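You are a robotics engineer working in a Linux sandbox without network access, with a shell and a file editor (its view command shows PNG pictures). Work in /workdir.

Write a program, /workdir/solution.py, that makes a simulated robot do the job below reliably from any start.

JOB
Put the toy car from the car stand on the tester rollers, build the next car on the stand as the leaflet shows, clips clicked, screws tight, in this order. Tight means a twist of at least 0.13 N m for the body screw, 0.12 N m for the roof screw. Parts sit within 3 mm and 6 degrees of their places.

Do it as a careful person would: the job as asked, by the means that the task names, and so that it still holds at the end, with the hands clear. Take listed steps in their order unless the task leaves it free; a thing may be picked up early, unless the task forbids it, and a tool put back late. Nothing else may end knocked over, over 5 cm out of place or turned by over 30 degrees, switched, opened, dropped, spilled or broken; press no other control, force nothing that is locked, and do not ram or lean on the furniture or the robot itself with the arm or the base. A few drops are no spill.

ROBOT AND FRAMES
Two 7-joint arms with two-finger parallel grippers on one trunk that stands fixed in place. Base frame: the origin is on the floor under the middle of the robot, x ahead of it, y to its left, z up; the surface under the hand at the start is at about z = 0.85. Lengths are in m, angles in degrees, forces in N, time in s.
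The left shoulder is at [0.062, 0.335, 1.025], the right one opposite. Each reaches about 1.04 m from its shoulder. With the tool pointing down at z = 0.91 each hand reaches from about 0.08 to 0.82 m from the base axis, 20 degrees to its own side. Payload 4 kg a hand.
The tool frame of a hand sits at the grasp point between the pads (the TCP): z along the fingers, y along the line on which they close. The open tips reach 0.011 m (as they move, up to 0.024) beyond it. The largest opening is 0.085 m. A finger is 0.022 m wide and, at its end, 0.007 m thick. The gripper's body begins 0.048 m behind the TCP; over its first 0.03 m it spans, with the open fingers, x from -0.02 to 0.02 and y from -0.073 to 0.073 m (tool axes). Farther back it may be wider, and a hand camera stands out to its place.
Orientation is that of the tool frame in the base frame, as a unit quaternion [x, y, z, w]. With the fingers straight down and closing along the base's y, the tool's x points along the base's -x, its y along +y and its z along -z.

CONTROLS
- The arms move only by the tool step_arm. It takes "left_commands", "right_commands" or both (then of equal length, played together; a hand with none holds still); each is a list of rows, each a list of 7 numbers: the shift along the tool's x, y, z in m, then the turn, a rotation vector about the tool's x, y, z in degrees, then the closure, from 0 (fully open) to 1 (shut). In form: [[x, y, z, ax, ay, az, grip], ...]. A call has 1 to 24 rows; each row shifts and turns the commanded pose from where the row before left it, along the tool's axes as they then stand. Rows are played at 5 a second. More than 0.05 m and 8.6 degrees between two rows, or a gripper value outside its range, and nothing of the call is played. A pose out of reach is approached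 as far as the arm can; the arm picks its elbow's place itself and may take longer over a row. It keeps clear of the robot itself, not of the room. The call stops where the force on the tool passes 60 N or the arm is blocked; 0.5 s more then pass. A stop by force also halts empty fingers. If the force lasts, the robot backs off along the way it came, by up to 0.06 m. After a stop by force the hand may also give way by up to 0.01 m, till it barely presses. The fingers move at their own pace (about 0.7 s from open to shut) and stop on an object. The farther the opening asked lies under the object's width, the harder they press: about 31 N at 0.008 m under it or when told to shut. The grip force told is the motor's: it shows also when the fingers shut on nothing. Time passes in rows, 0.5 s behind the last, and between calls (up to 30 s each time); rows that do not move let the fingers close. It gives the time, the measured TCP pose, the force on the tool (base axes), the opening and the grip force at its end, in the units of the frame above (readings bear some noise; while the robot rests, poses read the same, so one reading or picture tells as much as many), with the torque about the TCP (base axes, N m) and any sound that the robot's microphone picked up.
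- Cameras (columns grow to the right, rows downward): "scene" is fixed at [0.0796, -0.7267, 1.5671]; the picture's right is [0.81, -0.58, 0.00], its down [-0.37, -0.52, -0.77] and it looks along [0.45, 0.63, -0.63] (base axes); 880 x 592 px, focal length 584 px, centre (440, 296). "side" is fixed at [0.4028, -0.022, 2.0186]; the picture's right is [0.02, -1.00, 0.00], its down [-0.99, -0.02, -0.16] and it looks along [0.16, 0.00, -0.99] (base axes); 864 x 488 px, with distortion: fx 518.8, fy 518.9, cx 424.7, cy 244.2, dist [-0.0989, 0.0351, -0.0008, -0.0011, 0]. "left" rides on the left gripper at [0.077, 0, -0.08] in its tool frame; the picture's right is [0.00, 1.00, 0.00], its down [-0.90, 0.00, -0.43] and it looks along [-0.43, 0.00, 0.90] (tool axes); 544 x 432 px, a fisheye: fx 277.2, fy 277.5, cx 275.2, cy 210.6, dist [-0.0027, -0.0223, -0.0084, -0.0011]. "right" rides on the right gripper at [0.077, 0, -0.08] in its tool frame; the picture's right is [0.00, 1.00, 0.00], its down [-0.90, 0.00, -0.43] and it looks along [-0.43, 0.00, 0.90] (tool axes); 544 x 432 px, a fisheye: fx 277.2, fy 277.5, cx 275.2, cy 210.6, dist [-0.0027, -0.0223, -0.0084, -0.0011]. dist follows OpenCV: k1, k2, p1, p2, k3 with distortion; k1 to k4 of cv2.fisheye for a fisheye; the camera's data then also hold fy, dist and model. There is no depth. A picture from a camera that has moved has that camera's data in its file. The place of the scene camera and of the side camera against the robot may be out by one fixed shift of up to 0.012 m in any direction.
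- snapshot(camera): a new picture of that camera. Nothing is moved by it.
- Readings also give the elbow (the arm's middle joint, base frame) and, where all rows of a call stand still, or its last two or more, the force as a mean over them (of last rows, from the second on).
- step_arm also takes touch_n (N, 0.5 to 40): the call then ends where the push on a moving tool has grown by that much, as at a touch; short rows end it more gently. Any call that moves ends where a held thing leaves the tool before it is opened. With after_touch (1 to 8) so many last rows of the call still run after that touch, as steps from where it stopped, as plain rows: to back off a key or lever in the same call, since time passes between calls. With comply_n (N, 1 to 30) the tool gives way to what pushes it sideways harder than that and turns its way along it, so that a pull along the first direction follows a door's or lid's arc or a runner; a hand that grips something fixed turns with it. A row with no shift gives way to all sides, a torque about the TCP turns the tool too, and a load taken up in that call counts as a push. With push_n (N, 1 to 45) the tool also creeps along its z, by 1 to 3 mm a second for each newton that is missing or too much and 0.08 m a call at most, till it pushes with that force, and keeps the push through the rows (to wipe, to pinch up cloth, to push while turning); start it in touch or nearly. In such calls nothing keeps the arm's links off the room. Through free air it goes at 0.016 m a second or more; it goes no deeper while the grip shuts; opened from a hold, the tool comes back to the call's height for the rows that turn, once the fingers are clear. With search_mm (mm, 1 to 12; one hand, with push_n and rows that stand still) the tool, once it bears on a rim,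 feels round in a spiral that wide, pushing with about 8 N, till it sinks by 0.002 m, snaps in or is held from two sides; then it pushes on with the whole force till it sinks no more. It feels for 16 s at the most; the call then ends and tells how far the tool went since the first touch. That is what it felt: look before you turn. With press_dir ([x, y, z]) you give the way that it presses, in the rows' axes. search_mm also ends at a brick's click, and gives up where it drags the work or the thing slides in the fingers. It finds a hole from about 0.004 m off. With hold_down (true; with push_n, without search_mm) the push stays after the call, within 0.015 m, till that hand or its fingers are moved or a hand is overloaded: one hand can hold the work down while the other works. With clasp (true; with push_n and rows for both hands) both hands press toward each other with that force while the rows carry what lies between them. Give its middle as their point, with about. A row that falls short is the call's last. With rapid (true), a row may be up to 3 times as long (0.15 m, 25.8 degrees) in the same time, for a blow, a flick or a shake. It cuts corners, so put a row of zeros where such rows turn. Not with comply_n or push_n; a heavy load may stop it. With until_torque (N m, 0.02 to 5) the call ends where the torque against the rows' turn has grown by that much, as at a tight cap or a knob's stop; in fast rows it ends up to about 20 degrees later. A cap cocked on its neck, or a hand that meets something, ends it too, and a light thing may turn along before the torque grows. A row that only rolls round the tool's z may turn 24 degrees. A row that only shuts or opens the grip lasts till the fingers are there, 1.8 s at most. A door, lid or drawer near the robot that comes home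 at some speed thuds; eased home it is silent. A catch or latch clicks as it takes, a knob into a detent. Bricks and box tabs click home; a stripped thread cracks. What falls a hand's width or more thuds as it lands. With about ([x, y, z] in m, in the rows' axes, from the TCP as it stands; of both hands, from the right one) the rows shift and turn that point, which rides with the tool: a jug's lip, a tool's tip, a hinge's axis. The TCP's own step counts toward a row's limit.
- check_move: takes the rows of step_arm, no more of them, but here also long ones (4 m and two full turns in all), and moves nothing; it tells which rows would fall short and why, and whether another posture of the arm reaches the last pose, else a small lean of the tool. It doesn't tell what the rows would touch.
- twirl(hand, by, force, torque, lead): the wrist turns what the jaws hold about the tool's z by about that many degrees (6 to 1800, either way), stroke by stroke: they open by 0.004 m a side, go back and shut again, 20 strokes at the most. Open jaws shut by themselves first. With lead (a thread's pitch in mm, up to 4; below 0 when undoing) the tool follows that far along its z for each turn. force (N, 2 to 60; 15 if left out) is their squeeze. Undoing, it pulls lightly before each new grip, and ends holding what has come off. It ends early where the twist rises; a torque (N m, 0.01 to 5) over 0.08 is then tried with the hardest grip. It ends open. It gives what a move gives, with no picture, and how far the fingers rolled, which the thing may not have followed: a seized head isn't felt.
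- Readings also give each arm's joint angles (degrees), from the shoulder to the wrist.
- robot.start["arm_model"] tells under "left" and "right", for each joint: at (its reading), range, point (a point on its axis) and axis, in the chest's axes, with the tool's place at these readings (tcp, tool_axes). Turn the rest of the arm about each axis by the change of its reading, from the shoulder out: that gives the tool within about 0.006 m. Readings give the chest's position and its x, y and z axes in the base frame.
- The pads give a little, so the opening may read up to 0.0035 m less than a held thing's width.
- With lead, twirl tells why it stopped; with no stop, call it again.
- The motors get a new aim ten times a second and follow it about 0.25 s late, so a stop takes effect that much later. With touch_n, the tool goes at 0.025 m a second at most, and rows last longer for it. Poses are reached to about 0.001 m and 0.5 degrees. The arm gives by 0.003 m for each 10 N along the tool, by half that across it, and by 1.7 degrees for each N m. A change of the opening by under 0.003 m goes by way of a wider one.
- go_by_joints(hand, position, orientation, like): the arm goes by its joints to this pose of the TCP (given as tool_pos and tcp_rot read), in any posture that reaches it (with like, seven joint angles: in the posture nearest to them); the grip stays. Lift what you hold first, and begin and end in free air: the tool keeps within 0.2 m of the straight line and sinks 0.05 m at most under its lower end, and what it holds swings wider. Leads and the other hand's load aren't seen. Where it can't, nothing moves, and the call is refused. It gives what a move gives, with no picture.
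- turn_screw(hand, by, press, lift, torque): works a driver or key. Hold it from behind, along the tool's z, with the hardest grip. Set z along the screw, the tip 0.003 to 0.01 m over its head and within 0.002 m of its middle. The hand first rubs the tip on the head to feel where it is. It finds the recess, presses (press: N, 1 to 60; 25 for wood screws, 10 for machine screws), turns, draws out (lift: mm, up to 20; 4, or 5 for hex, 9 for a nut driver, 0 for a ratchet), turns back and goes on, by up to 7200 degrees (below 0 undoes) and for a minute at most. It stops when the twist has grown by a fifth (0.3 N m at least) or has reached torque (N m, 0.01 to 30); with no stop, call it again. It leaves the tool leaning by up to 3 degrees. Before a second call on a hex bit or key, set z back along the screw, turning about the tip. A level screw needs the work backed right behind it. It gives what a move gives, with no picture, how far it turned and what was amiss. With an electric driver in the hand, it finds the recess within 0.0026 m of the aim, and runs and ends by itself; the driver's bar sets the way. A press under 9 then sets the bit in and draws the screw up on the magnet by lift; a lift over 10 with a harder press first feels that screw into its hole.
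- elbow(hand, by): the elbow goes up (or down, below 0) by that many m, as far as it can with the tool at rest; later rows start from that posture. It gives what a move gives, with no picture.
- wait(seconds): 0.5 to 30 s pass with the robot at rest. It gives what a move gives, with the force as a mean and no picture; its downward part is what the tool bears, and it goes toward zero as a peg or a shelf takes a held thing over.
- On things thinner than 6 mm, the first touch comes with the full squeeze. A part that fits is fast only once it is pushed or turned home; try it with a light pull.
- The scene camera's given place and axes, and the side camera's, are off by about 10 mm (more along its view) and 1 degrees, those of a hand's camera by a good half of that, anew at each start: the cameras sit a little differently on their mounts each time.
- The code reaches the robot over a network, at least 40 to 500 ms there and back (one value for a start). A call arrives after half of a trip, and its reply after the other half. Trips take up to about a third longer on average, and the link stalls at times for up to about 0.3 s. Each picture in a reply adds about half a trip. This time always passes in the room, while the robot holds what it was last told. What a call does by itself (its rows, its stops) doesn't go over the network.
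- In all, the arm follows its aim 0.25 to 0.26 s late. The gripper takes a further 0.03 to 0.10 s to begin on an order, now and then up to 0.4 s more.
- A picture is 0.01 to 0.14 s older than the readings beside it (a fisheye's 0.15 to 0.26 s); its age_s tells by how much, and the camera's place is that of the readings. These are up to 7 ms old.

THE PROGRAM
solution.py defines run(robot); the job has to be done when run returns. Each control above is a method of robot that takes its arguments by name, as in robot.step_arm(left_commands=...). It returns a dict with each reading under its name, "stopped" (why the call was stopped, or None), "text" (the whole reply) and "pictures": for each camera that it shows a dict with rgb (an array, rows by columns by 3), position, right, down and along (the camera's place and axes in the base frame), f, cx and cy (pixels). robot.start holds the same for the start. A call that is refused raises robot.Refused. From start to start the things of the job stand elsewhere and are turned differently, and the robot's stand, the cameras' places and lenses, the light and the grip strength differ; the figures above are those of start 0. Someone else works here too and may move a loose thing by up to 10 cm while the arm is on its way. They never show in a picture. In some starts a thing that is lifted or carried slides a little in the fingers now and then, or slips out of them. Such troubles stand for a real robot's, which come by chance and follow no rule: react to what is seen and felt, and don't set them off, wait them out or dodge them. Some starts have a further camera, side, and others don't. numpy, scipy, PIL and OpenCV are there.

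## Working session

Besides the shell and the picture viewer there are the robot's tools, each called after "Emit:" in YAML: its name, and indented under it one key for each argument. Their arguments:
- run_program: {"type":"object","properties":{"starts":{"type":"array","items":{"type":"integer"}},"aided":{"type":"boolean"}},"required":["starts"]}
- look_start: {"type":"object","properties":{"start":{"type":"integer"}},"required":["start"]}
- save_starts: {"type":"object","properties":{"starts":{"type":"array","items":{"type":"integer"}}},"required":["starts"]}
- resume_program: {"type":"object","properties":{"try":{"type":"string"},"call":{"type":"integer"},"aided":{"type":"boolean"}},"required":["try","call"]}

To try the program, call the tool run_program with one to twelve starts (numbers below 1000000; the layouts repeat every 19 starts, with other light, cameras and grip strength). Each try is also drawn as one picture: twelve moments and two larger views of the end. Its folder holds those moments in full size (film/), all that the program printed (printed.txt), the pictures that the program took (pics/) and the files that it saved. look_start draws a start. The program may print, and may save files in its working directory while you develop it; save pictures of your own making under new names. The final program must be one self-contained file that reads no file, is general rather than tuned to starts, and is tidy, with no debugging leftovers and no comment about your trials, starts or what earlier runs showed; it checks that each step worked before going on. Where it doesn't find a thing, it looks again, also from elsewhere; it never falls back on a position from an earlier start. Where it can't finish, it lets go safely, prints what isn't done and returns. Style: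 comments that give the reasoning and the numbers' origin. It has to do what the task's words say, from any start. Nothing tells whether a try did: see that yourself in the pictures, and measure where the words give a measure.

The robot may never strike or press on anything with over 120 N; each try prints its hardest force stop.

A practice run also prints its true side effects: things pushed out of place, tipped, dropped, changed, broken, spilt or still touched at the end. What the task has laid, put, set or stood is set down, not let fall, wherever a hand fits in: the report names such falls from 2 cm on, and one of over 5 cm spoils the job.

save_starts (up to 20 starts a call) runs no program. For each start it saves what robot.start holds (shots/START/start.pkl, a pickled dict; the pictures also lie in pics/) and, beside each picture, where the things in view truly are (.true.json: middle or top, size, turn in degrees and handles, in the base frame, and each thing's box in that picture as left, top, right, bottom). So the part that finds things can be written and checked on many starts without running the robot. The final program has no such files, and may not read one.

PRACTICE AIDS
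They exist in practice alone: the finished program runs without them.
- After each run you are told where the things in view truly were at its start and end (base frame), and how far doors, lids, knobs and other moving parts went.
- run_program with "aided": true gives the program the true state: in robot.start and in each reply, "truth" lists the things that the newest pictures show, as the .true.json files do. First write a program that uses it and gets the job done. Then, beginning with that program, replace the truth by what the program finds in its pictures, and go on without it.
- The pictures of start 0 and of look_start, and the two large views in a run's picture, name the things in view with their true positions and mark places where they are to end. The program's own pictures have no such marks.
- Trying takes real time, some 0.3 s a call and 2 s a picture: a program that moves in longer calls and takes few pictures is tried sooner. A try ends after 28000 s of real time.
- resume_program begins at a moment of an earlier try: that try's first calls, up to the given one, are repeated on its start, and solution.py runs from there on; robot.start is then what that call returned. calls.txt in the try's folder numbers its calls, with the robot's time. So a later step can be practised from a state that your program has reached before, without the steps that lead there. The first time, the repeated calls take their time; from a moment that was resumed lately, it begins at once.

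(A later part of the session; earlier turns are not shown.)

```bash
cd /workdir; cat dev/src/37_finding.py dev/t2.py
```

```text
# ----------------------------------------------------------------------------
# Finding a thing: where its colour shows from all sides, how it would have to
# lie to fill that space, and whether its edges are there.
# ----------------------------------------------------------------------------

ROUND = 24  # the symmetry of a round thing: a grasp every 15 degrees is choice enough


class Kind:
    """What a thing looks like and how it may lie.

    skin: the part of it that has the colour. levels: how high over the bench
    its lowest point may be, in mm. symmetry: in how many yaws it looks the
    same. tilt: by how many degrees it may lean. rings: radii of the circles
    on its top, for things whose colour does not set them off. accent: a colour
    and a line of points, in mm, that have it.
    """

    def __init__(self, shape, colour, skin=None, levels=(0, 5), symmetry=1, tilt=0.1, rings=(),
                 accent=None, topples=False):
        self.shape, self.colour, self.levels, self.symmetry = shape, colour, levels, symmetry
        self.tilt, self.rings, self.accent = tilt, rings, accent
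        skin = skin or shape
        self.centre, self.cell = skin.middle, max(1.5 * MM, skin.radius / 24)
        self.skin = skin.filling(max(skin.radius / 5, 5 * MM), 1.5 * MM)
        # Points around the skin, where its colour has to end.
        reach = 6 * self.cell
        around = np.random.default_rng(0).uniform(skin.low - reach, skin.high + reach, (2000, 3))
        self.halo = around[np.abs(skin.distance(around) - 4 * self.cell) < 2 * self.cell][:400]
        self.large = shape.radius > 0.04
        turns = [(0, 0, 0)]
        if topples:
            sides = [(90, 0, 0), (0, 90, 0), (-90, 0, 0), (0, -90, 0)]
            turns += [*sides[:max(1, 4 // symmetry)], (180, 0, 0)]
        self.rests = [self.resting(turn(vector)) for vector in turns]

    def resting(self, rot):
        """The pose with this orientation that has the skin over the origin and the lowest point at 0."""
        centre = rot @ self.centre
        return frame([-centre[0], -centre[1], -(self.shape.corners @ rot[2]).min()], rot)

    def turned(self, rest, step):
        """The resting pose in all yaws that look different."""
        return [frame(yaw=yaw) @ rest for yaw in np.arange(0, 360 / self.symmetry if upright(rest) else 360, step)]

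    def pattern(self, pose):
        """Points that count for the colour and against it, with their weights."""
        skin, halo = apply(pose, self.skin), apply(pose, self.halo)
        halo = halo[halo[:, 2] > skin[:, 2].mean()]  # lower ones may lie behind the thing in every view
        weights = np.repeat([1 / len(skin), -0.6 / len(halo)], [len(skin), len(halo)])
        return np.vstack([skin, halo]), weights

    def twins(self, pose):
        return [pose @ frame(yaw=360 * k / self.symmetry) for k in range(self.symmetry)]


def trust(view, points, pixels):
    """A view's say about points: none where the hand hides them, more where they are near."""
    return view.read(view.clear, pixels) * 0.25 / np.linalg.norm(points - view.eye, axis=-1)


def consensus(views, colour, points):
    """How well the views agree that the points have the colour, 0 to 1."""
    total, weight = 0.0, 0.4  # so that one far view alone cannot be sure
    for view in views:
        pixels = view.project(points)
        say = trust(view, points, pixels)
        total, weight = total + say * view.read(view.likeness(colour), pixels), weight + say
    return total / weight


def edge_field(views, area, cell, z):
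    """The edges that lie on a level, as complex numbers: clearness, and twice the normal's angle."""
    coarse = 8
    few = at_height(level_grid(area, cell * coarse), z)
    size = (few.shape[1] * coarse, few.shape[0] * coarse)
    field, clutter, weight = 0.0, 0.0, 0.5
    for view in views:
        pixels = view.project(few)
        say = cv2.resize(trust(view, few, pixels).astype(np.float32) ** 2, size)
        shade = np.sqrt(view.read(view.hsv[..., 2], cv2.resize(pixels, size)))
        slope = (cv2.Scharr(shade, -1, 1, 0) + 1j * cv2.Scharr(shade, -1, 0, 1)) / 32 * MM / cell
        edge = say * slope ** 2 / (np.abs(slope) ** 2 + (0.4 * FAINT_EDGE) ** 2)
        field, clutter, weight = field + edge, clutter + np.abs(edge), weight + say
    return cv2.resize(few[..., :2], size), field / weight, clutter / weight


def best_views(views, point, count, others=()):
    """The nearest views that show the point."""
    showing = [view for view in views if view.sees(point, others)[0]]
    return sorted(showing, key=lambda view: np.linalg.norm(view.eye - point))[:count]


def summits(response, span, least):
    """The rows and columns of a map's peaks, the highest first."""
    peaks = np.argwhere((response == cv2.dilate(response, np.ones((span, span)))) & (response > least))
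    return [tuple(peak) for peak in peaks[np.argsort(-response[tuple(peaks.T)])]]


def colour_spots(kind, views, area, rests):
    """Places where a patch of the kind's colour and outline stands out."""
    cell = max(2 * kind.cell, 3.5 * MM)
    grid = level_grid(area, cell)
    heights = BENCH + np.linspace(*kind.levels, 3) * MM + apply(rests[0], kind.centre)[2]
    agreed = np.max([consensus(views, kind.colour, at_height(grid, z)) for z in heights], 0).astype(np.float32)
    agreed = cv2.GaussianBlur(agreed, (0, 0), 0.7)
    bins = (np.arange(-16, 18) - 0.5) * cell
    response = 0.0
    for rest in rests:
        for pose in kind.turned(rest, 15):
            points, weights = kind.pattern(pose)
            kernel = np.histogram2d(points[:, 1], points[:, 0], bins, weights=weights)[0]
            response = np.maximum(response, cv2.filter2D(agreed, -1, kernel, borderType=cv2.BORDER_CONSTANT))
    return [grid[peak] for peak in summits(response, 7, 0.1)]


def ring_poses(kind, views, area):
    """Poses of an upright round thing at which the circles on its top show."""
    cell = 1.25 * MM
    steps = np.arange(-11, 12) * cell / MM
    around = steps + 1j * steps[:, None]
    band = sum(np.exp(-0.5 * (np.abs(around) - radius) ** 2) / radius for radius in kind.rings)
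    kernel = band / band.sum() * np.exp(2j * np.angle(around))
    responses = []
    for level in kind.levels:
        grid, field, _ = edge_field(views, area, cell, BENCH + level * MM + kind.shape.high[2])
        responses.append(sum(cv2.filter2D(part(field), -1, part(kernel)) for part in (np.real, np.imag)))
    best = np.argmax(responses, 0)
    return [frame([*grid[peak], BENCH + kind.levels[best[peak]] * MM])
            for peak in summits(np.max(responses, 0), 11, 0.15)]


def attitudes(kind, views, spot, rests):
    """The poses near a spot that best fill the space of the kind's colour, best first."""
    cell, play = kind.cell, np.arange(-4, 5)
    half = cell * (np.ceil(np.linalg.norm(kind.halo - kind.centre, axis=1).max() / cell) + play[-1] + 1)
    flat = level_grid(square(spot, half), cell)
    lifts = np.arange(int(np.ceil(np.ptp(kind.levels) * MM / cell)) + 1)
    heights = np.concatenate([kind.pattern(rest)[0][:, 2] for rest in rests])
    floor, corner = BENCH + kind.levels[0] * MM, np.array([-half, -half, heights.min()])
    space = np.array([consensus(views, kind.colour, at_height(flat, floor + corner[2] + k * cell))
                      for k in range(int(np.ptp(heights) / cell) + len(lifts) + 1)])
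    shifts = np.array(list(itertools.product(play, play, lifts)))
    strides = np.array([1, space.shape[2], space.shape[1] * space.shape[2]])
    found = []
    for rest in rests:
        scores, poses = [], []
        for pose in kind.turned(rest, 5 if kind.large else 15):
            points, weights = kind.pattern(pose)
            cells = np.round((points - corner) / cell).astype(int)
            filled = space.ravel()[(shifts @ strides)[:, None] + cells @ strides] @ weights
            scores.append(filled.max())
            poses.append(shifted(pose, np.array([*spot, floor]) + cell * shifts[filled.argmax()]))
        scores = np.array(scores)
        found += [(scores[k], poses[k])
                  for k in np.flatnonzero((scores >= np.roll(scores, 1)) & (scores >= np.roll(scores, -1)))]
    found.sort(key=first, reverse=True)
    return [pose for filled, pose in found[:3 + len(rests)] if filled > max(0.15, 0.75 * found[0][0])]


def colour_match(kind, pose, views, others):
    """How well the colours at a pose suit the kind, 0 to 1."""
    match = 1.0 if kind.rings else np.sqrt(consensus(views, kind.colour, apply(pose, kind.skin)).mean())
    if kind.accent:
        colour, points = kind.accent[0], apply(pose, np.array(kind.accent[1]) * MM)
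        votes = [view.read(view.likeness(colour), view.project(points))[view.sees(points, [(kind.shape, pose), *others])]
                 for view in views]
        match *= 0.5 + 0.5 * np.concatenate([*votes, [0.5] * 5]).mean()
    return match


def refine(kind, pose, views, others=()):
    """Fit a rough pose. Returns a score from 0 to 1, for which edges and colour both count, and the pose."""
    middle = apply(pose, kind.shape.middle)
    beside = [(shape, place) for shape, place in others if flat_distance(place[:3, 3], middle) < shape.radius + 0.08]
    near = best_views(views, middle, 5, beside)
    if len(near) < 2:
        return 0.0, pose
    tilt, lift = kind.tilt if upright(pose) else 8, min(6, np.ptp(kind.levels))
    slack = (5, 5, lift + 0.05, tilt, tilt, 10)
    if kind.large:
        # Its many parallel edges trap the fit, which still gets the angles about right.
        pose, _ = fit(kind.shape, pose, near, slack, (6, 4), beside)
        pose = slide(kind.shape, pose, near, (9, 18, lift), beside)
    pose, quality = fit(kind.shape, pose, near, slack, (4, 3, 2, 2), beside)
    return quality * colour_match(kind, pose, near, beside), pose


def either_way(kind, best, views, others):
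    """Most things look much alike from both ends, a square one from all sides: try the others too."""
    width, length, _ = kind.shape.high - kind.shape.low
    yaws = () if kind.symmetry > 1 else (90, 180, 270) if abs(width - length) < 4 * MM else (180,)
    turned = [best[1] @ frame(kind.centre, yaw=yaw) @ frame(-kind.centre) for yaw in yaws]
    return max([best, *(refine(kind, pose, views, others) for pose in turned)], key=first)


def find(kind, views, area, others=(), toppled=False):
    """Things of this kind in the area, as (score, pose), best first. others are known (shape, pose)."""
    def vacant(spot):
        return all(shape.distance(apply(inverse(pose), [[*spot, apply(pose, shape.middle)[2]]]))[0] > 3 * MM
                   for shape, pose in others)

    groups = []
    if kind.rings:
        groups += [[pose] for pose in ring_poses(kind, views, area) if vacant(pose[:2, 3])][:10]
    rests = kind.rests[bool(kind.rings):None if toppled else 1]
    if rests:
        for spot in list(filter(vacant, colour_spots(kind, views, area, rests)))[:12 if kind.rings else 4]:
            near = best_views(views, apply(rests[0], kind.centre) + [*spot, BENCH + kind.levels[0] * MM], 5)
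            groups.append(attitudes(kind, near, spot, rests) if len(near) > 1 else [])
    found = [max((refine(kind, pose, views, others) for pose in poses), key=first) for poses in groups if poses]
    found = [either_way(kind, entry, views, others) for entry in found if entry[0] > 0.5 * max(map(first, found))]
    distinct = []
    for score, pose in sorted(found, key=first, reverse=True):
        if all(flat_distance(apply(pose, kind.centre), apply(other, kind.centre)) > 12 * MM for _, other in distinct):
            distinct.append((score, pose))
    return distinct
exec(open('/workdir/dev/vdev.py').read())
import time
cv2.setNumThreads(1)
HEAD=Shape(rods=[(2,(0,0),7.5,17,28)]);WHEELS=Shape(cores=[block(10,26,0,18,x) for x in (-36,36)])
PA=(0.235,0.67,-0.56,0.45)
KS={'tester rollers':(Kind(TESTER,'teal',Shape(cores=TESTER_CORES),(0,0)),(0.6,1.0,-0.35,0.2)),
 'driver':(Kind(DRIVER,'orange',Shape(rods=[DRIVER_CAP]),(0,0),ROUND),(0.5,0.85,-0.5,0.05)),
 'toy car':(Kind(CAR,'blue',Shape(cores=BODY_CORES[:3]),(36,44)),(0.5,0.8,0.0,0.42)),
 'body shell':(Kind(BODY,'blue',levels=(0,8)),PA),'roof panel':(Kind(ROOF,'red',levels=(0,18)),PA),'motor axle':(Kind(MOTOR_AXLE,'orange',Shape(boxes=[block(36,22,0,20)]),(0,8)),PA),
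 'chassis':(Kind(CHASSIS,'dark',levels=(0,16),tilt=5),PA),'front axle':(Kind(FRONT_AXLE,'black',WHEELS,(0,8),2),PA),
 'horn unit':(Kind(HORN,'green',symmetry=2,topples=True),PA),'bucket seat':(Kind(SEAT,'tan',topples=True),PA),'dashboard':(Kind(DASHBOARD,'brown',Shape(boxes=[block(44,9,0,35)]),accent=('dark',circle(1,(12,27.5),3,8.6)[::4]),topples=True),PA),
 'body screw':(Kind(SCREW,'yellow',HEAD,(0,4),ROUND,topples=True),PA),
 'ballast weight':(Kind(BALLAST,'grey',levels=(0,4),symmetry=ROUND,rings=(9.5,5.5),accent=('dark',circle(2,(0,0),2,16.1)[::4]),topples=True),PA),'roof screw':(Kind(SCREW,'grey',HEAD,(0,4),ROUND,rings=(7.5,),accent=('white',circle(2,(0,0),4,28.1)[::4]),topples=True),PA)}
def gettruth(V):
    tr=truths(V);c=tr['toy car'][0];tr['toy car']=[raised(c,0.0035)]
    tr['tester rollers']=[frame([c[0,3]+.198,c[1,3]-.307,.85],yaw=-90)];tr['driver']=[frame([c[0,3]+.049,c[1,3]-.457,.85])];return tr
if __name__=='__main__':
  names=os.environ.get('N');res={}
  for s in map(int,sys.argv[1:]):
    V=survey(s);tr=gettruth(V);others=[]
    for n,(k,area) in KS.items():
        c=len(tr[n])
        if names and not any(x in n for x in names.split(',')): others+=[(k.shape,T) for T in tr[n]];continue
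        t=time.time();f=find(k,V,area,others,bool(os.environ.get('TOP')));o=''
        for i,(sc,T) in enumerate(f[:c+1]):
            E=min((inverse(G)@T for G in tr[n]),key=lambda E:np.linalg.norm(E[:3,3]))
            y=wrap(yaw_of(E),360/k.symmetry) if k.symmetry<9 else 0
            o+=f' | {sc:.2f} '+(f'{np.round(E[:3,3]*1000,1)} y{y:.0f}'+(f' t{tilt_of(T):.0f}' if tilt_of(T)>.5 else '') if np.linalg.norm(E[:3,3])<0.02 else f'@{np.round(T[:3,3]*1000).astype(int)}' if i<c else '')
        print(f'{n:15s} {s} {time.time()-t:4.1f}s',o,flush=True);others+=[(k.shape,T) for _,T in f[:c]]
```

```bash
cd /workdir; cat dev/src/40_arm.py; echo ------; cat dev/hook.py; echo ------; cat dev/x0.py; echo ------; cat dev/x1.py; echo ------; cat dev/e1.py; echo -----; cat dev/vdev.py
```

```text
# ----------------------------------------------------------------------------
# Moving an arm.
# ----------------------------------------------------------------------------

FULL_OPENING = 0.085
WRIST = 0.31  # from the TCP back to the wrist's centre (arm_model)
UPPER_ARM, FOREARM = 0.421, 0.314
STRETCH = 0.722  # shoulder to wrist: 0.735 with the elbow straight, less a margin
POINTING_DOWN = np.diag([-1.0, 1.0, -1.0])


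class Trouble(Exception):
    """A step went wrong; the caller looks again or gives up."""


def hand_pose(point, yaw, lean=0.0):
    """The tool pointing down, turned by yaw, then leaning its tips toward its camera's side."""
    return frame(point, turn([0, 0, yaw]) @ POINTING_DOWN @ turn([0, lean, 0]))


def lean_and_yaw(pose):
    """Split a tool's orientation into a lean (a level rotation vector) and a yaw."""
    axis = np.cross(-UP, pose[:3, 2])
    lean = unit(axis) * np.degrees(np.arctan2(np.linalg.norm(axis), -pose[2, 2]))
    return lean, yaw_of(turn(-lean) @ pose[:3, :3] @ POINTING_DOWN)


class Arm:
    def __init__(self, robot, side):
        self.robot, self.side = robot, side
        self.sign = 1 if side == "left" else -1
        self.shoulder = np.array([0.062, 0.335 * self.sign, 1.025])
        self.reply = robot.start
        self.aim = self.tool  # the commanded pose, which rows are counted from
        self.closure = 0.0
        self.mount = np.eye(4)
        self.heard = ""

    @property
    def tool(self):
        return frame(self.reply[self.side + "_tool_pos"],
                     Rotation.from_quat(self.reply[self.side + "_tcp_rot"]).as_matrix())

    @property
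    def width(self):
        return self.reply[self.side + "_gripper_width"]

    def call(self, control, **arguments):
        reply = getattr(self.robot, control)(**arguments)
        self.heard += " ".join(line for line in reply["text"].splitlines() if line.startswith("heard"))
        if self.side + "_tool_pos" in reply:
            self.reply = reply
        return reply

    def roll(self, pose):
        """The tool's yaw against the arm's heading, 0 to 360: the last joint's ends lie at both."""
        wrist = pose[:3, 3] - WRIST * pose[:3, 2] - self.shoulder
        return (lean_and_yaw(pose)[1] - np.degrees(np.arctan2(wrist[1], wrist[0]))) % 360

    def stretch(self, pose):
        return np.linalg.norm(pose[:3, 3] - WRIST * pose[:3, 2] - self.shoulder)

    def bend(self, pose):
        """The angle between forearm and tool with the elbow up; the joint ends at 120 degrees."""
        line = pose[:3, 3] - WRIST * pose[:3, 2] - self.shoulder
        length = np.linalg.norm(line)
        cosine = np.clip((length ** 2 + FOREARM ** 2 - UPPER_ARM ** 2) / (2 * length * FOREARM), -1, 1)
        forearm = turn(unit(np.cross(UP, line)) * np.degrees(np.arccos(cosine))) @ unit(line)
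        return np.degrees(np.arccos(np.clip(forearm @ pose[:3, 2], -1, 1)))

    def reaches(self, pose):
        return 0.3 < self.stretch(pose) < STRETCH and 20 < self.roll(pose) < 340 and self.bend(pose) < 112

    def _path(self, goals, step):
        """Rows through the goals, eased at both ends, never rolling across the last joint's gap."""
        knots = []
        for pose in [self.aim, *goals]:
            lean, yaw = lean_and_yaw(pose)
            heading = wrap(yaw - self.roll(pose))
            knots.append([*pose[:3, 3], *lean, heading + self.roll(pose)])
        knots = np.array(knots)
        legs = np.diff(knots, axis=0)
        # Rows may hold 50 mm and 8.6 degrees.
        cost = np.maximum(np.linalg.norm(legs[:, :3], axis=1) / step, np.linalg.norm(legs[:, 3:], axis=1) / 8)
        marks = np.concatenate([[0], np.cumsum(cost + 1e-6)])
        pace = np.ones(int(np.ceil(marks[-1])))
        if step > 0.005 and marks[-1] > 1:
            pace = np.concatenate([[0.5], pace[1:], [0.5, 0.2]])
        at = np.cumsum(pace) / pace.sum() * marks[-1]
        rows = np.stack([np.interp(at, marks, column) for column in knots.T], 1)
        return [frame(row[:3], turn(row[3:6]) @ hand_pose(row[:3], row[6])[:3, :3]) for row in rows]

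    def _play(self, poses, **options):
        """Play absolute poses as rows. Returns whether something stopped them."""
        for first in range(0, len(poses), 24):
            chain = [self.aim, *poses[first:first + 24]]
            steps = [inverse(a) @ b for a, b in zip(chain, chain[1:])]
            rows = [[*map(float, s[:3, 3]), *map(float, turn_vector(s[:3, :3])), self.closure] for s in steps]
            reply = self.call("step_arm", **{self.side + "_commands": rows}, **options)
            self.aim = chain[-1]
            if "out of reach" in reply["text"]:
                self.aim = self.tool
                raise Trouble("a pose is out of reach")
            if reply["stopped"]:
                self.aim = self._stopping_place(chain)
                return True
        return False

    def _stopping_place(self, chain):
        """After a stop the commanded pose lies on the rows' line, as far along as the tool got."""
        tool = self.tool
        between = [frame(a[:3, 3] + share * (b - a)[:3, 3],
                         a[:3, :3] @ turn(share * turn_vector(a[:3, :3].T @ b[:3, :3])))
                   for a, b in zip(chain, chain[1:]) for share in np.linspace(0, 1, 11)]
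        misses = [np.linalg.norm((pose - tool)[:3] * [0.1, 0.1, 0.1, 1]) for pose in between]
        return between[int(np.argmin(misses))] if min(misses) < 3 * MM else tool

    def move(self, *goals, step=0.045, **options):
        """Move through the goals. Returns whether a touch stopped the move."""
        stopped = self._play(self._path(goals, step), **options)
        if stopped and not options:
            raise Trouble("the hand met something")
        return stopped

    def travel(self, goal, height, step=0.045):
        """Go to a pose by way of a safe height."""
        way = [raised(pose, max(0.0, height - pose[2, 3])) for pose in (self.aim, goal)]
        self.move(*way, goal, step=step)

    def rise(self, height):
        self.move(raised(self.aim, height), step=0.015)

    def feel(self, shift, force, step=0.002):
        """Move slowly until the push has grown by force. Returns whether it has."""
        return self.move(shifted(self.aim, shift), step=step, touch_n=force)

    def settle(self, goal, within=0.5 * MM, tries=3):
        """Reach a pose closely. The joints stick by about 1 mm; a dying wiggle frees them."""
        for _ in range(tries):
            wiggle = [frame(goal[:3, 3] + 1.2 * MM * size, goal[:3, :3] @ turn([0.3 * size] * 3))
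                      for size in np.linspace(1, 0, 9) * (-1) ** np.arange(9)]
            if self._play(self._path([goal], 0.015) + wiggle):
                raise Trouble("the hand met something")
            tool = self.tool
            if flat_distance(tool[:3, 3], goal[:3, 3]) < within and abs(tool[2, 3] - goal[2, 3]) < 2 * within:
                return
            # Most of what is left is an offset of the commanded pose: count rows from there.
            self.aim = frame(goal[:3, 3] + 0.75 * (tool - goal)[:3, 3],
                             turn(0.75 * turn_vector(tool[:3, :3] @ goal[:3, :3].T)) @ goal[:3, :3])

    def set_opening(self, width):
        """The opening for the moves to come."""
        self.closure = float(np.clip(1 - width / FULL_OPENING, 0, 1))

    def open_to(self, width):
        self.set_opening(width)
        self._play([self.aim])

    def look(self):
        reply = self.call("snapshot", camera=self.side)
        return View(reply["pictures"][self.side], self.tool[:3, 3], self.width, self.mount)

    def viewpoint(self, target, distance, yaw, slant=0.0):
        """The tool pose whose camera looks at target from distance, slant degrees off the plumb."""
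        tool = hand_pose((0, 0, 0), yaw, 25.5 - slant)
        camera = tool @ CAMERA
        return shifted(tool, np.asarray(target) - distance * camera[:3, 2] - camera[:3, 3])

------

# ---- dev hooks: logging and picture saving
import pickle, time, re
np.set_printoptions(suppress=True,precision=1,linewidth=170)
LOG=open('log.txt','w');NCALL=[0];TRUTH={};T0=time.time()
def log(*a): print(*a,file=LOG,flush=True)
def pp(T): return f'{T[:3,3]*1000} y{yaw_of(T):.1f} t{tilt_of(T):.1f}'
_call=Arm.call
def _logged(self,control,**k):
    o=_call(self,control,**k);NCALL[0]+=1
    if o.get('truth') and control=='snapshot':
        t=o['truth'];t=t['things'] if isinstance(t,dict) else t;TRUTH.clear()
        for x in t: TRUTH.setdefault(x['name'],[]).append(x)
    if control=='snapshot':
        T=self.tool;pic=dict(o['pictures'][k['camera']])
        pickle.dump(dict(pic=pic,pose=(T[:3,3],T[:3,:3]),width=self.width,mount=self.mount,truth=o.get('truth'),side=self.side),open(f'v{NCALL[0]:04d}.pkl','wb'))
        log(f'#{NCALL[0]} snap');return o
    extra=' '.join(l for l in o['text'].split('\n') if not l.startswith(('left_','right_','chest','clock','left joints','right joints')))
    extra=re.sub(r'stopped in row \d+ \((left|right) hand\): the force on the tool changed by as much as was asked; the commanded pose now lies on the row.s line, as far along as the tool got','TOUCH',extra)
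    lean,yaw=lean_and_yaw(self.tool);s=self.side
    log(f"#{NCALL[0]} {s[0]}",'' if control=='step_arm' else control,{a:b for a,b in k.items() if 'commands' not in a and a!='hand'} or '',self.tool[:3,3]*1000,f'y{yaw:.1f}',lean[:2],'F',o[s+'_force'],'Tz',o[s+'_ft_torque'][2],'w',round(self.width*1000,1),o[s+'_grip_force'],extra)
    return o
Arm.call=_logged
def show(*names):
    for n in names:
        for x in TRUTH.get(n,[]): log('  TRUE',n,x.get('centre'),x.get('yaw'),x.get('tilt'),x.get('foot_top_z'))
def mnt(t,r): return frame(CAMERA[:3,:3].T@np.array(t)/1000,turn(r))
------
def setup(robot,n):
    NCALL[0]=n
    L,R=Arm(robot,'left'),Arm(robot,'right');L.mount=mnt([4.75,5.5,-1.0],[-.21,-.17,.3]);R.mount=mnt([-.65,.16,-5.93],[-.46,.26,-.05])
    return L,R
STAND0=frame([0.6374,0.2917,0.8872],yaw=-35)
def gp(w,tipz,gy,x=0,y=0): return hand_pose([x*MM,y*MM,tipz*MM+finger_reach(w*MM)],gy)
def looks(A,shape,pose,name,yaws=(60,180,290)):
    vs=[];c=apply(pose,shape.middle);hd=np.degrees(np.arctan2(*(c-A.shoulder)[1::-1]))
    for i,(y,s) in enumerate(zip(yaws,(40,5,35))):
        g=A.viewpoint(c,0.16,hd+y,s)
        if A.stretch(g)>STRETCH: g=A.viewpoint(c,0.16,hd+y/6+20,s)
        if A.stretch(g)>STRETCH: continue
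        A.travel(g,0.96);A.move(g);vs.append(A.look())
    T,q=fit(shape,pose,vs,(3,3,2,0.1,0.1,5));log('FIT',name,pp(T),round(q,2),'calls to',NCALL[0]);return T
def pick(A,T,grasp,w,opening,two=None):
    G=T@grasp;A.set_opening(opening*MM)
    A.travel(raised(G,0.03),0.96)
    if two:
        A.settle(raised(G,0.012));A.feel(-UP*(0.012-two[0]*MM),5);A.open_to(two[1]*MM);A.feel(-UP*two[0]*MM,5)
    else:
        A.settle(raised(G,0.016));A.feel(-UP*0.016,5,0.004)
    A.open_to(0);v=A.look();A.rise(0.04)
    return inverse(v.tool)@T
def put(A,shape,hold,place,C,above,placed,force=8,press=15,release=4):
    G=C@place@inverse(hold)
    A.travel(raised(G,(above+12)*MM),0.965,0.035);A.settle(raised(G,(above+3)*MM),tries=1)
    v=A.look()
    C,q=fit(CHASSIS,C,[v],(2,2,0.2,0.05,0.05,1),others=[(shape,v.tool@hold),*[(s,C@p) for s,p in placed]])
    P,q2=fit(shape,v.tool@hold,[v],(1,0.1,0.2,0.1,2,1),axes=v.tool[:3,:3],reaches=(3,2,2))
    log('chassis',pp(C),round(q,2),'inhand shift',(inverse(v.tool)@P)[:3,3]*1000-hold[:3,3]*1000,round(q2,2))
    G=C@place@inverse(hold)
    for k,(dx,dy) in enumerate([(0,0),(0,1),(0,-1),(1,0),(-1,0),(0,2),(0,-2)]):
        A.settle(raised(C@offset(dx,dy)@place@inverse(hold),(above+3)*MM),0.4*MM)
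        A.feel(-UP*(above+7)*MM,force,0.0015)
        e=(inverse(C@place)@A.tool@hold)[:3,3]*1000;log('  ERR',e)
        if e[2]<3: break
        A.rise(0.003)
    if press: A.feel(-UP*0.01,press,0.001);log('  ERR',(inverse(C@place)@A.tool@hold)[:3,3]*1000)
    A.look();A.open_to(A.width+release*MM);A.rise(0.05);A.look()
    return C
------
SURVEY={'left':[(0.40,0.26,0.28,45,0),(0.50,0.20,0.26,95,30),(0.60,0.22,0.27,150,25),(0.42,0.17,0.23,200,30),(0.33,0.10,0.26,255,15),(0.45,0.02,0.22,305,0),(0.42,-0.08,0.28,230,35),(0.47,0.07,0.2,150,5),(0.34,-0.03,0.25,70,35)],
 'right':[(0.38,-0.40,0.26,45,0),(0.46,-0.36,0.27,95,30),(0.36,-0.30,0.22,150,10),(0.36,-0.24,0.27,200,30),(0.32,-0.16,0.25,255,15),(0.44,-0.16,0.22,305,5),(0.46,-0.02,0.28,230,35),(0.42,-0.2,0.2,150,5),(0.38,-0.12,0.25,70,35)]}
def dsurvey(A):
    vs=[]
    for x,y,d,roll,sl in SURVEY[A.side]:
        hd=np.degrees(np.arctan2(y-A.shoulder[1],x-A.shoulder[0]))
        g=A.viewpoint((x,y,0.86),d,hd+A.sign*roll,sl)
        A.move(g,g);A.move(g);vs.append(A.look())
    A.mount,n=calibrate(vs);log('MOUNT',A.side,np.round(CAMERA[:3,:3]@A.mount[:3,3]*1000,2).tolist(),np.round(turn_vector(A.mount[:3,:3]),2).tolist(),n)
def peek(A,c,d,yaw,sl,h=1.0):
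    g=A.viewpoint(c,d,yaw,sl)
    if not A.reaches(g): log('noreach',c,yaw,A.stretch(g),A.roll(g));return
    A.travel(g,h);A.move(g);return A.look()
PARK={'left':hand_pose((0.3,0.55,1.15),120),'right':hand_pose((0.3,-0.55,1.15),-120)}
------
def run(robot):
    L,R=Arm(robot,'left'),Arm(robot,'right')
    R.move(PARK['right'])
    S={'left':[(0.42,0.26,0.28,45,0),(0.52,0.20,0.26,95,30),(0.62,0.20,0.26,120,5),(0.62,0.24,0.27,205,25),(0.44,0.17,0.23,200,30),(0.35,0.10,0.26,255,15),(0.47,0.02,0.22,305,0),(0.44,-0.08,0.28,230,35),(0.49,0.07,0.2,150,5),(0.36,-0.03,0.25,70,35)],
       'right':[(0.40,-0.40,0.26,45,0),(0.46,-0.36,0.27,95,30),(0.38,-0.30,0.22,150,10),(0.38,-0.24,0.27,200,30),(0.34,-0.16,0.25,255,15),(0.44,-0.16,0.22,305,5),(0.38,-0.12,0.25,70,35),(0.42,-0.2,0.2,150,5),(0.46,-0.02,0.28,200,35)]}
    for A in (L,R):
        for x,y,d,roll,sl in S[A.side]:
            hd=np.degrees(np.arctan2(y-A.shoulder[1],x-A.shoulder[0]))
            g=A.viewpoint((x,y,0.86),d,hd+A.sign*roll,sl)
            A._play(A._path([g],0.045)+[g]*3);A.look()
        if A is R:
            for i,p in enumerate([(0.68,0.0,1.13),(0.62,-0.14,1.13),(0.58,-0.28,1.13)]):
                g=hand_pose(p,180,45)
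                A._play(A._path([raised(A.aim,1.1-A.aim[2,3]),g] if i==0 else [g],0.045)+[g]*3);A.look()
        else: A.move(PARK['left'])
-----
import glob,pickle,sys,os
_src=''.join(open(f).read() for f in sorted(glob.glob('/workdir/dev/src/*.py')))
exec(compile(_src,'src','exec'))
np.set_printoptions(suppress=True,precision=2,linewidth=170)
def mnt(t,r): return frame(CAMERA[:3,:3].T@np.array(t)/1000,turn(r))
M0={'left':mnt([-9.48,.07,4.45],[-.41,-.29,-.66]),'right':mnt([-.45,.67,11.9],[-.33,-.37,.34])}
M10={'left':mnt([4.75,5.5,-1.0],[-.21,-.17,.3])}
M4={'left':mnt([-5.1,.6,12],[-.04,-.68,.2]),'right':mnt([-4.5,-1.95,-1],[.2,.18,-.15])}
def load(f,m=None):
    d=pickle.load(open('/workdir/runs/'+f+'.pkl','rb'));return View(d['pic'],d['pose'][0],d.get('width') or 0.085,m if m is not None else d['mount'])
def draw(v,items,sc=5,pad=15,gam=0.7,size=None,others=()):
    px=np.vstack([v.project(apply(p,s.corners)) for s,p in items])
    lo=np.maximum(px.min(0)-pad,0).astype(int);hi=np.minimum(px.max(0)+pad,v.size).astype(int)
    if (hi-lo<4).any(): return np.zeros((10,10,3),np.uint8)
    if size: sc=size/max(hi-lo)
    im=(255*(v.rgb[lo[1]:hi[1],lo[0]:hi[0],::-1]/255.)**gam).astype(np.uint8)
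    im=cv2.resize(im,None,fx=sc,fy=sc,interpolation=cv2.INTER_CUBIC)
    for s,p in items:
        for q in v.edges(s,p,[*others,*[i for i in items if i[0] is not s]])[1]:
            cv2.circle(im,tuple(np.round(((q-lo+.5)*sc-.5)*8).astype(int)),8,(255,0,255),-1,cv2.LINE_AA,3)
    return im
def sheet(ims,cols,out='/workdir/dev/a.png'):
    H=max(i.shape[0] for i in ims);W=max(i.shape[1] for i in ims)
    ims=[np.pad(i,((0,H-i.shape[0]),(0,W-i.shape[1]),(0,0))) for i in ims]
    while len(ims)%cols: ims.append(np.zeros_like(ims[0]))
    cv2.imwrite(out,np.vstack([np.hstack(ims[i:i+cols]) for i in range(0,len(ims),cols)]))
def pp(T): return f'{T[:3,3]*1000} yaw {yaw_of(T):.2f} tilt {tilt_of(T):.2f}'
def loadrun(run,side=None):
    out=[]
    for f in sorted(glob.glob(f'/workdir/runs/{run}/v*.pkl')):
        d=pickle.load(open(f,'rb'))
        if side and d['side']!=side: continue
        v=View(d['pic'],d['pose'][0],d['width'],d['mount']);v.side=d['side'];v.truth=d['truth'];v.file=f;out.append(v)
    return out
def pm(M): return f'{CAMERA[:3,:3]@M[:3,3]*1000} {turn_vector(M[:3,:3])}'
def survey(s):
    run='013' if s<27 else '017'
    MM_=pickle.load(open('/workdir/dev/mounts.pkl','rb'));vs=loadrun(f'{run}_start{s}')
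    for v in vs: v.mount(MM_[s,v.side])
    return vs
def truths(vs):
    out={}
    for v in vs:
        t=v.truth
        if not t: continue
        for x in (t['things'] if isinstance(t,dict) else t):
            c=x.get('centre',x.get('top'));out[x['name'],tuple(c)]=x
    res={}
    for (n,c),x in out.items():
        res.setdefault(n,[]).append(frame([c[0],c[1],x['foot_top_z'][0] if 'foot_top_z' in x else c[2]],yaw=x.get('yaw',0)))
    return res
def nearest(vs,T,n=6,shape=None):
    c=T[:3,3]+[0,0,0.01];ok=[v for v in vs if v.sees(c)[0]]
    return sorted(ok,key=lambda v:np.linalg.norm(v.eye-c))[:n]
```

```bash
cd /workdir; cat dev/e1_old016.py; cat dev/truth.py; python3 dev/truth.py | cut -c1-220 | head -60; ls runs; ls shots | head -40
```

```text
def full(*names):
    for n in names:
        for x in TRUTH.get(n,[]): log('  TRUE',{k:v for k,v in x.items() if k not in('box','size','handles')})
def tw(A,**k):
    A.call('twirl',hand=A.side,**k);A.aim=A.tool;A.set_opening(A.width);log('   j',A.reply[A.side+'_joint angles'])
def run(robot):
    L,R=setup(robot,259);L.closure=1-L.width/0.085
    C=frame([0.6355,0.2919,0.8882],yaw=-34.5)
    placed=[(s,offset(*xy,DECK)) for s,xy in [(MOTOR_AXLE,PEGS['motor axle']),(FRONT_AXLE,PEGS['front axle']),(HORN,PEGS['horn']),(BALLAST,(0,FRONT_POST)),(SEAT,PEGS['left seat'])]]
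    for name,shape,T,g,w,op,two,xy,tn in [
        ('seat',SEAT,frame([0.324,-0.18,0.85],yaw=-28),gp(5,22,180,0,7.5),5,16,None,PEGS['right seat'],'bucket seat'),
        ('dash',DASHBOARD,frame([0.3341,-0.2865,0.85],yaw=73.8),gp(44,18,90),44,54,None,PEGS['dashboard'],'dashboard')]:
        log('==',name)
        if name=='seat': T=looks(L,shape,T,name,(60,180))
        hold=pick(L,T,g,w,op,two)
        pl=offset(*xy,DECK)
        C=put(L,shape,hold,pl,C,9,placed,release=5);placed.append((shape,pl));show(tn,'chassis')
    L.set_opening(0.06)
    vs=[peek(L,C[:3,3]+[0,0,0.01],d,y,sl) for y,sl,d in [(55,25,0.15),(145,40,0.16),(325,40,0.16)]];vs=[v for v in vs if v]
    C,q=fit(CHASSIS,C,vs,(2,2,0.5,0.05,0.05,1),others=[(s,C@p) for s,p in placed]);log('chassis',pp(C),q)
    L.travel(PARK['left'],1.0)
    log('== body')
    B=frame([0.491,-0.2158,0.854],yaw=-0.1);g=hand_pose([0,0.006,0.0615],270,45);G=B@g
    R.set_opening(0.066);R.travel(raised(G,0.05),1.05);R.move(R.aim);v=R.look()
    R.settle(raised(G,0.02));R.feel(-UP*0.02,5,0.004);R.open_to(0);v=R.look();hold=inverse(v.tool)@B;R.rise(0.06)
    G=C@offset(0,0,2)@inverse(hold)
    R.travel(raised(G,0.055),1.02,0.035);R.settle(raised(G,0.045),tries=1);v=R.look()
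    P,q=fit(BODY,v.tool@hold,[v],(1,1,1,1,2,1),axes=v.tool[:3,:3],reaches=(3,2,2));log('inhand',pp(inverse(v.tool@hold)@P),q)
    R.settle(raised(G,0.030),tries=2)
    for f in (4,10,20,30):
        R.feel(-UP*(R.tool[2,3]-G[2,3]+0.008),f,0.002);log('  ERR',pp(inverse(C@offset(0,0,2))@R.tool@hold))
    R.look();full('body shell','chassis');R.open_to(0.064);R.rise(0.06);R.move(R.aim);R.look();full('body shell','chassis')
    R.travel(PARK['right'],1.03)
    B=C@offset(0,0,2)
    def body(B):
        L.set_opening(0.06)
        vs=[peek(L,B[:3,3]+[0,0,0.04],d,y,sl,1.02) for y,sl,d in [(55,20,0.16),(145,30,0.16)]];vs=[v for v in vs if v]
        B,q=fit(BODY,B,vs,(3,3,1.5,0.3,0.3,3));log('body',pp(B),q);return B
    def screw(S,place,own):
        S=looks(L,SCREW,S,'screw',(60,180))
        S=frame(S[:3,3],yaw=yaw_of(place));hold=pick(L,S,gp(15,20,90),15,28)
        G=place@inverse(hold)
        L.travel(raised(G,0.03),1.02,0.035);L.settle(raised(G,0.020),tries=1);v=L.look()
        for dx,dy in [(0,0),(0,1),(0,-1),(1,0),(-1,0)]:
            L.settle(raised(place@offset(dx,dy)@inverse(hold),0.020),0.4*MM)
            L.feel(-UP*0.022,4,0.002);e=(inverse(place)@L.tool@hold)[:3,3]*1000;log('  ERR',e)
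            if e[2]<12: break
            L.rise(0.004)
        L.look();full('body screw','roof screw')
        if not own:
            tw(L,by=1500,force=15,torque=0.16,lead=2);L.look();full('body screw','roof screw','body shell')
        else:
            L.open_to(0.022);z0=L.tool[2,3];mid=L.aim
            for k in range(26):
                L.move(raised(mid,L.tool[2,3]-z0)@frame(rot=turn([0,0,-28])))
                tw(L,by=56,force=15,torque=0.16,lead=2)
                if k%6==0: L.look();full('body screw')
                if 'twist' in L.reply['text'] and k>8 and 'no ' not in L.reply['text'][-200:]: break
            L.look();full('body screw','body shell')
        L.rise(0.05);L.look()
    B=body(B);log('== rear screw')
    screw(frame([0.4935,0.2776,0.85]),B@offset(0,REAR_POST,BOSS_TOP-17),False)
    B=body(B);log('== front screw')
    screw(frame([0.523,0.054,0.854]),B@offset(0,FRONT_POST,BOSS_TOP-17),True)
    B=body(B);L.travel(PARK['left'],1.03)
    log('== roof')
    F=frame([0.399,-0.2725,0.866]);g=hand_pose([0,-0.006,0.0185],270,45);G=F@g
    R.set_opening(0.07);R.travel(raised(G,0.05),1.05);R.move(R.aim);v=R.look();F,q=fit(ROOF,F,[v],(2,2,0.3,.1,.1,2));log(pp(F),q);G=F@g
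    R.settle(raised(G,0.015));R.feel(-UP*0.015,5,0.004);R.open_to(0);v=R.look();hold=inverse(v.tool)@F;R.rise(0.06)
    pl=B@offset(0,ROOF_HOLE-6.4,46.5);G=pl@inverse(hold)
    R.travel(raised(G,0.03),1.03,0.035);R.settle(raised(G,0.012),tries=2);R.look()
    for f in (4,10,20):
        R.feel(-UP*(R.tool[2,3]-G[2,3]+0.006),f,0.0015);log('  ERR',pp(inverse(pl)@R.tool@hold))
    R.look();R.open_to(0.066);R.rise(0.06);R.move(R.aim);R.look();full('roof panel','body shell')
    R.travel(PARK['right'],1.03)
    L.set_opening(0.06)
    vs=[peek(L,B[:3,3]+[0,0,0.04],d,y,sl,1.02) for y,sl,d in [(55,20,0.16),(145,40,0.16)]];vs=[v for v in vs if v]
    F,q=fit(ROOF,pl,vs,(3,3,2,0.5,0.5,3));log('roof',pp(F),q,pp(inverse(B)@F))
    log('== roof screw')
    screw(frame([0.328,0.119,0.85]),F@offset(0,6.4,7-17),False)
    for y,sl,d in [(55,20,0.16),(145,50,0.18)]: peek(L,B[:3,3]+[0,0,0.04],d,y,sl,1.04)
    full('chassis','body shell','roof panel','roof screw','body screw')
    print(time.time()-T0)
import json,glob
def truth(i):
    out={}
    for f in sorted(glob.glob(f'/workdir/shots/{i}/pics/*.true.json')):
        for t in json.load(open(f))['things']:
            c=t.get('centre',t.get('top'))
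            out[(t['name'],tuple(c))]=t
    return out
if __name__=='__main__':
    T=[truth(i) for i in range(19)]
    names=sorted({k[0] for t in T for k in t})
    for n in names:
        if 'wheel' in n: continue
        print(n, {tuple(v['size']) for t in T for k,v in t.items() if k[0]==n and 'size' in v})
        print('  '+' | '.join(f"{i}:"+','.join(f"{int(c*1000)}" for c in k[1])+f",{v.get('yaw',0):.0f}"+(f",T{v['tilt']}" if v.get('tilt') else '') for i,t in enumerate(T) for k,v in t.items() if k[0]==n))
    print(names)
ballast weight {(0.019, 0.019, 0.016)}
  0:450,-439,858,-114 | 1:319,184,858,-151 | 2:455,231,858,146 | 3:326,-255,858,-83 | 4:333,-243,862,-2 | 5:479,2,862,-174 | 6:378,43,858,155 | 7:472,181,858,-53 | 8:542,359,858,-44 | 9:458,200,858,84 | 10:410,-119,862,6
body screw {(0.015, 0.015, 0.028)}
  0:522,258,864,-124 | 0:311,-84,864,29 | 1:328,-19,864,15 | 1:466,261,864,-140 | 2:432,-23,868,146 | 2:326,259,864,-10 | 3:355,-122,868,-105 | 3:456,257,864,3 | 4:496,-58,864,170 | 4:450,188,864,-62 | 5:447,182,864,97 |
body shell {(0.082, 0.164, 0.051)}
  0:491,-315,880,0 | 1:491,-215,880,0 | 2:441,-265,880,0 | 3:491,-215,880,0 | 4:441,-265,880,0 | 5:441,-265,880,0 | 6:541,-215,880,0 | 7:441,-365,880,0 | 8:541,-215,880,0 | 9:491,-365,880,0 | 10:491,-215,880,0 | 11:441,-
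bonnet screw {(0.009, 0.009, 0.01)}
  7:568,115,923,-35
bucket seat {(0.019, 0.02, 0.035)}
  0:333,-438,867,118 | 0:330,-224,867,-88 | 1:321,-124,867,-172 | 1:322,-267,867,-118 | 2:375,-91,871,19 | 2:268,-102,867,40 | 3:332,148,867,151 | 3:415,-1,871,134 | 4:347,-390,867,-67 | 4:266,-280,867,-87 | 5:328,-76,87
chassis {(0.081, 0.165, 0.028)}
  0:399,-15,878,0 | 1:399,85,878,0 | 2:349,35,878,0 | 3:420,136,878,-167,T1 | 4:349,35,878,0 | 5:349,35,878,0 | 6:449,85,878,0 | 7:319,48,875,145,T8 | 8:449,85,878,0 | 9:399,-65,878,0 | 10:399,85,878,0 | 11:299,78,876,-1
dashboard {(0.044, 0.013, 0.035)}
  0:399,-311,871,0 | 1:380,-107,871,-151 | 2:275,-335,867,10 | 3:423,-85,871,-47 | 4:268,-214,867,122 | 5:353,-241,871,109 | 6:435,-74,871,-97 | 7:273,-311,867,129 | 8:372,-155,867,47 | 9:451,-487,867,-63 | 10:332,-286,8
direction switch set()
  2:615,-215,1039,0 | 3:665,-165,1039,0 | 5:615,-215,1039,0 | 10:665,-165,1039,0 | 11:615,-165,1039,0 | 15:615,-265,1039,0 | 17:615,-215,1039,0
front axle {(0.061, 0.014, 0.018)}
  0:489,-110,878,0 | 1:489,-10,878,0 | 2:439,-60,878,0 | 3:489,-10,878,0 | 4:439,-60,878,0 | 5:439,-60,878,0 | 6:539,-10,878,0 | 7:439,-160,878,0 | 8:539,-10,878,0 | 9:489,-160,878,0 | 10:489,-10,878,0 | 11:439,-10,878,0
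horn unit {(0.03, 0.012, 0.016)}
  0:384,-129,862,122 | 1:463,208,858,4 | 2:272,56,858,-7 | 3:398,-133,862,-157 | 4:473,-12,862,172 | 5:426,276,858,-125 | 6:367,141,858,-56 | 7:270,-250,858,178 | 8:476,-99,862,77 | 9:419,-193,862,-86 | 10:394,-43,862,-5
motor axle {(0.061, 0.022, 0.02)}
  0:489,-175,879,0 | 1:489,-75,879,0 | 2:439,-125,879,0 | 3:489,-75,879,0 | 4:439,-125,879,0 | 5:439,-125,879,0 | 6:539,-75,879,0 | 7:439,-225,879,0 | 8:539,-75,879,0 | 9:489,-225,879,0 | 10:489,-75,879,0 | 11:439,-75,87
roof panel {(0.057, 0.045, 0.007)}
  0:399,-373,869,0 | 1:399,-273,869,0 | 2:349,-323,869,0 | 3:399,-273,869,0 | 4:349,-323,869,0 | 5:349,-323,869,0 | 6:449,-273,869,0 | 7:349,-423,869,0 | 8:449,-273,869,0 | 9:399,-422,869,0 | 10:399,-273,869,0 | 11:349,-
roof screw {(0.015, 0.015, 0.028)}
  0:532,-11,868,21 | 1:527,99,868,-51 | 2:267,-166,864,-69 | 3:406,-40,868,-87 | 4:435,-91,868,8 | 5:263,-97,864,-106 | 6:370,82,864,18 | 7:348,-147,868,12 | 8:598,-38,864,62 | 9:533,10,868,-133 | 10:328,119,864,10 | 11:
tester rollers {(0.1, 0.184)}
  0:835,-115,899,-90 | 1:835,-15,899,-90 | 2:785,-65,899,-90 | 3:835,-15,899,-90 | 4:785,-65,899,-90 | 5:785,-65,899,-90 | 6:885,-15,899,-90 | 7:785,-165,899,-90 | 8:885,-15,899,-90 | 9:835,-165,899,-90 | 10:835,-15,899,
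toy car {(0.084, 0.164, 0.054)}
  0:637,192,915,-35 | 1:637,292,915,-35 | 2:587,242,915,-35 | 3:637,292,915,-35 | 4:587,242,915,-35 | 5:587,242,915,-35 | 6:687,292,915,-35 | 7:587,142,915,-35 | 8:687,292,915,-35 | 9:637,142,915,-35 | 10:637,292,915,-35
['ballast weight', 'body screw', 'body shell', 'bonnet screw', 'bucket seat', 'chassis', 'dashboard', 'direction switch', 'front axle', 'front right wheel', 'horn unit', 'motor axle', 'motor axle right wheel', 'roof pane
002_start0
003_start0
004_start0
005_start0
005_start4
006_start10
007_start10
008_start10
009_start10
010_start10
011_start10
012_start10
013_start19
013_start20
013_start21
013_start22
013_start23
013_start24
013_start25
013_start26
014_start10
015_start10
016_start10
017_start27
017_start28
017_start29
017_start30
017_start31
017_start32
017_start33
017_start34
017_start35
017_start36
017_start37
0
1
10
11
12
13
14
15
16
17
18
2
3
4
5
6
7
8
9
```

View /workdir/start0/pics/000_scene.png

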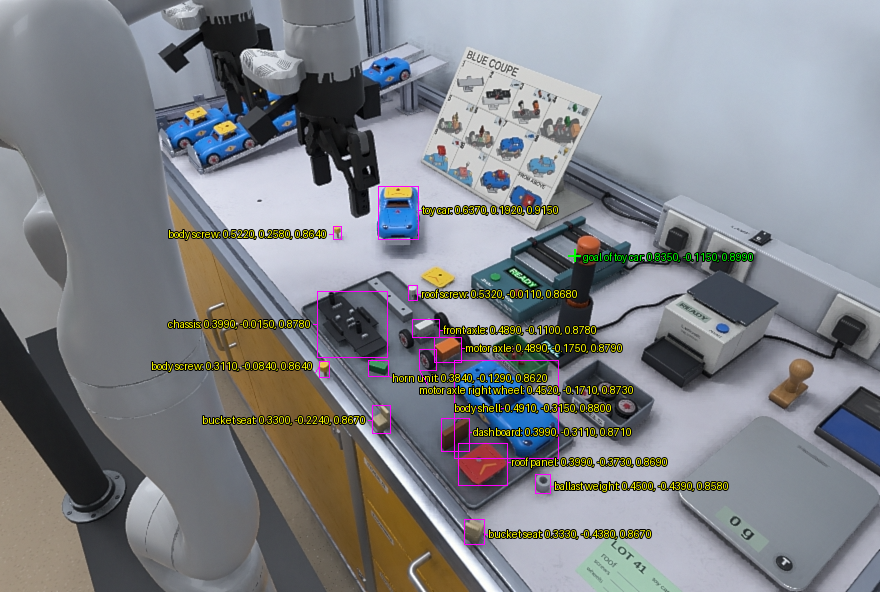

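```bash
cd /workdir; df -h . | tail -1; du -sh runs; grep -n "twirl" runs/016_start10/log.txt | cut -c1-260 | head -8; grep -n "twirl" runs/016_start10/log.txt | cut -c1-260 | tail -3;  grep -n "twirl" -A1 runs/016_start10/calls.txt | cut -c1-140 | head -16; ls runs/016_start10/pics | head -5; ls runs/016_start10 | grep -v pkl
```

```text
/dev/vda        252G  2.4G   79G   3% /
868M	runs
146:#372 l twirl {'by': 1500, 'force': 15, 'torque': 0.16, 'lead': 2} [675.6 347.3 952.7] y55.2 [-0.1  0.1] F [-1.2, 0.2, 0.2] Tz -0.02 w 0.1 29.7 fingers rolled: 0.0 strokes: 0 stopped: the jaws are shut, and hold nothing
190:#404 l twirl {'by': 56, 'force': 15, 'torque': 0.16, 'lead': 2} [621.8 268.9 959.5] y27.1 [-0.2  0.5] F [-0.6, -0.5, -0.1] Tz -0.02 w 22.5 0.0 fingers rolled: 56.0 strokes: 1
196:#407 l twirl {'by': 56, 'force': 15, 'torque': 0.16, 'lead': 2} [621.2 268.5 958.8] y27.4 [0.4 0.4] F [0.3, 0.0, 0.9] Tz 0.0 w 22.5 0.1 fingers rolled: 56.0 strokes: 1
199:#409 l twirl {'by': 56, 'force': 15, 'torque': 0.16, 'lead': 2} [621.9 269.2 959.2] y27.1 [-0.5  0.7] F [-0.3, -0.7, 0.1] Tz 0.01 w 22.5 0.1 fingers rolled: 56.0 strokes: 1
202:#411 l twirl {'by': 56, 'force': 15, 'torque': 0.16, 'lead': 2} [621.9 268.9 957.4] y26.9 [0.2 0.7] F [-0.6, 0.6, 0.4] Tz -0.01 w 22.5 0.1 fingers rolled: 56.0 strokes: 1
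205:#413 l twirl {'by': 56, 'force': 15, 'torque': 0.16, 'lead': 2} [621.5 268.6 957.9] y27.4 [0.  0.5] F [0.1, 0.7, 0.0] Tz 0.02 w 22.5 0.0 fingers rolled: 56.0 strokes: 1
208:#415 l twirl {'by': 56, 'force': 15, 'torque': 0.16, 'lead': 2} [621.9 269.2 958.1] y27.2 [-0.1  0.6] F [-0.1, -0.6, 0.0] Tz 0.0 w 22.5 0.0 fingers rolled: 56.0 strokes: 1
211:#417 l twirl {'by': 56, 'force': 15, 'torque': 0.16, 'lead': 2} [621.7 269.2 957.1] y27.0 [-0.2  0.5] F [0.1, -1.2, 0.0] Tz -0.03 w 22.5 0.1 fingers rolled: 56.0 strokes: 1
274:#456 l twirl {'by': 56, 'force': 15, 'torque': 0.16, 'lead': 2} [621.6 268.9 954.2] y27.3 [-0.3  0.6] F [0.2, 1.2, -0.1] Tz -0.01 w 22.0 0.1 fingers rolled: 56.0 strokes: 1
280:#459 l twirl {'by': 56, 'force': 15, 'torque': 0.16, 'lead': 2} [622.4 268.9 954.6] y27.4 [-0.   0.6] F [0.6, -0.5, 0.0] Tz -0.03 w 22.4 0.3 fingers rolled: 56.0 strokes: 1
357:#517 l twirl {'by': 1500, 'force': 15, 'torque': 0.16, 'lead': 2} [652.  313.2 974.3] y3.0 [-0.7 -0.7] F [0.0, 0.7, -0.1] Tz 0.0 w 22.6 0.1 fingers rolled: 950.0 strokes: 6
372:372 717.6 s twirl
373-373 717.9 s snapshot
--
404:404 779.3 s twirl
405-405 779.6 s snapshot
--
407:407 788.7 s twirl
408-408 791.2 s step_arm
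409:409 797.4 s twirl
410-410 800.2 s step_arm
411:411 806.4 s twirl
412-412 809.1 s step_arm
413:413 815.3 s twirl
414-414 817.9 s step_arm
415:415 824.1 s twirl
416-416 826.6 s step_arm
308_left.json
308_left.png
311_left.json
311_left.png
314_left.json
calls.txt
film
film.png
log.txt
pics
printed.txt
solution.py
```

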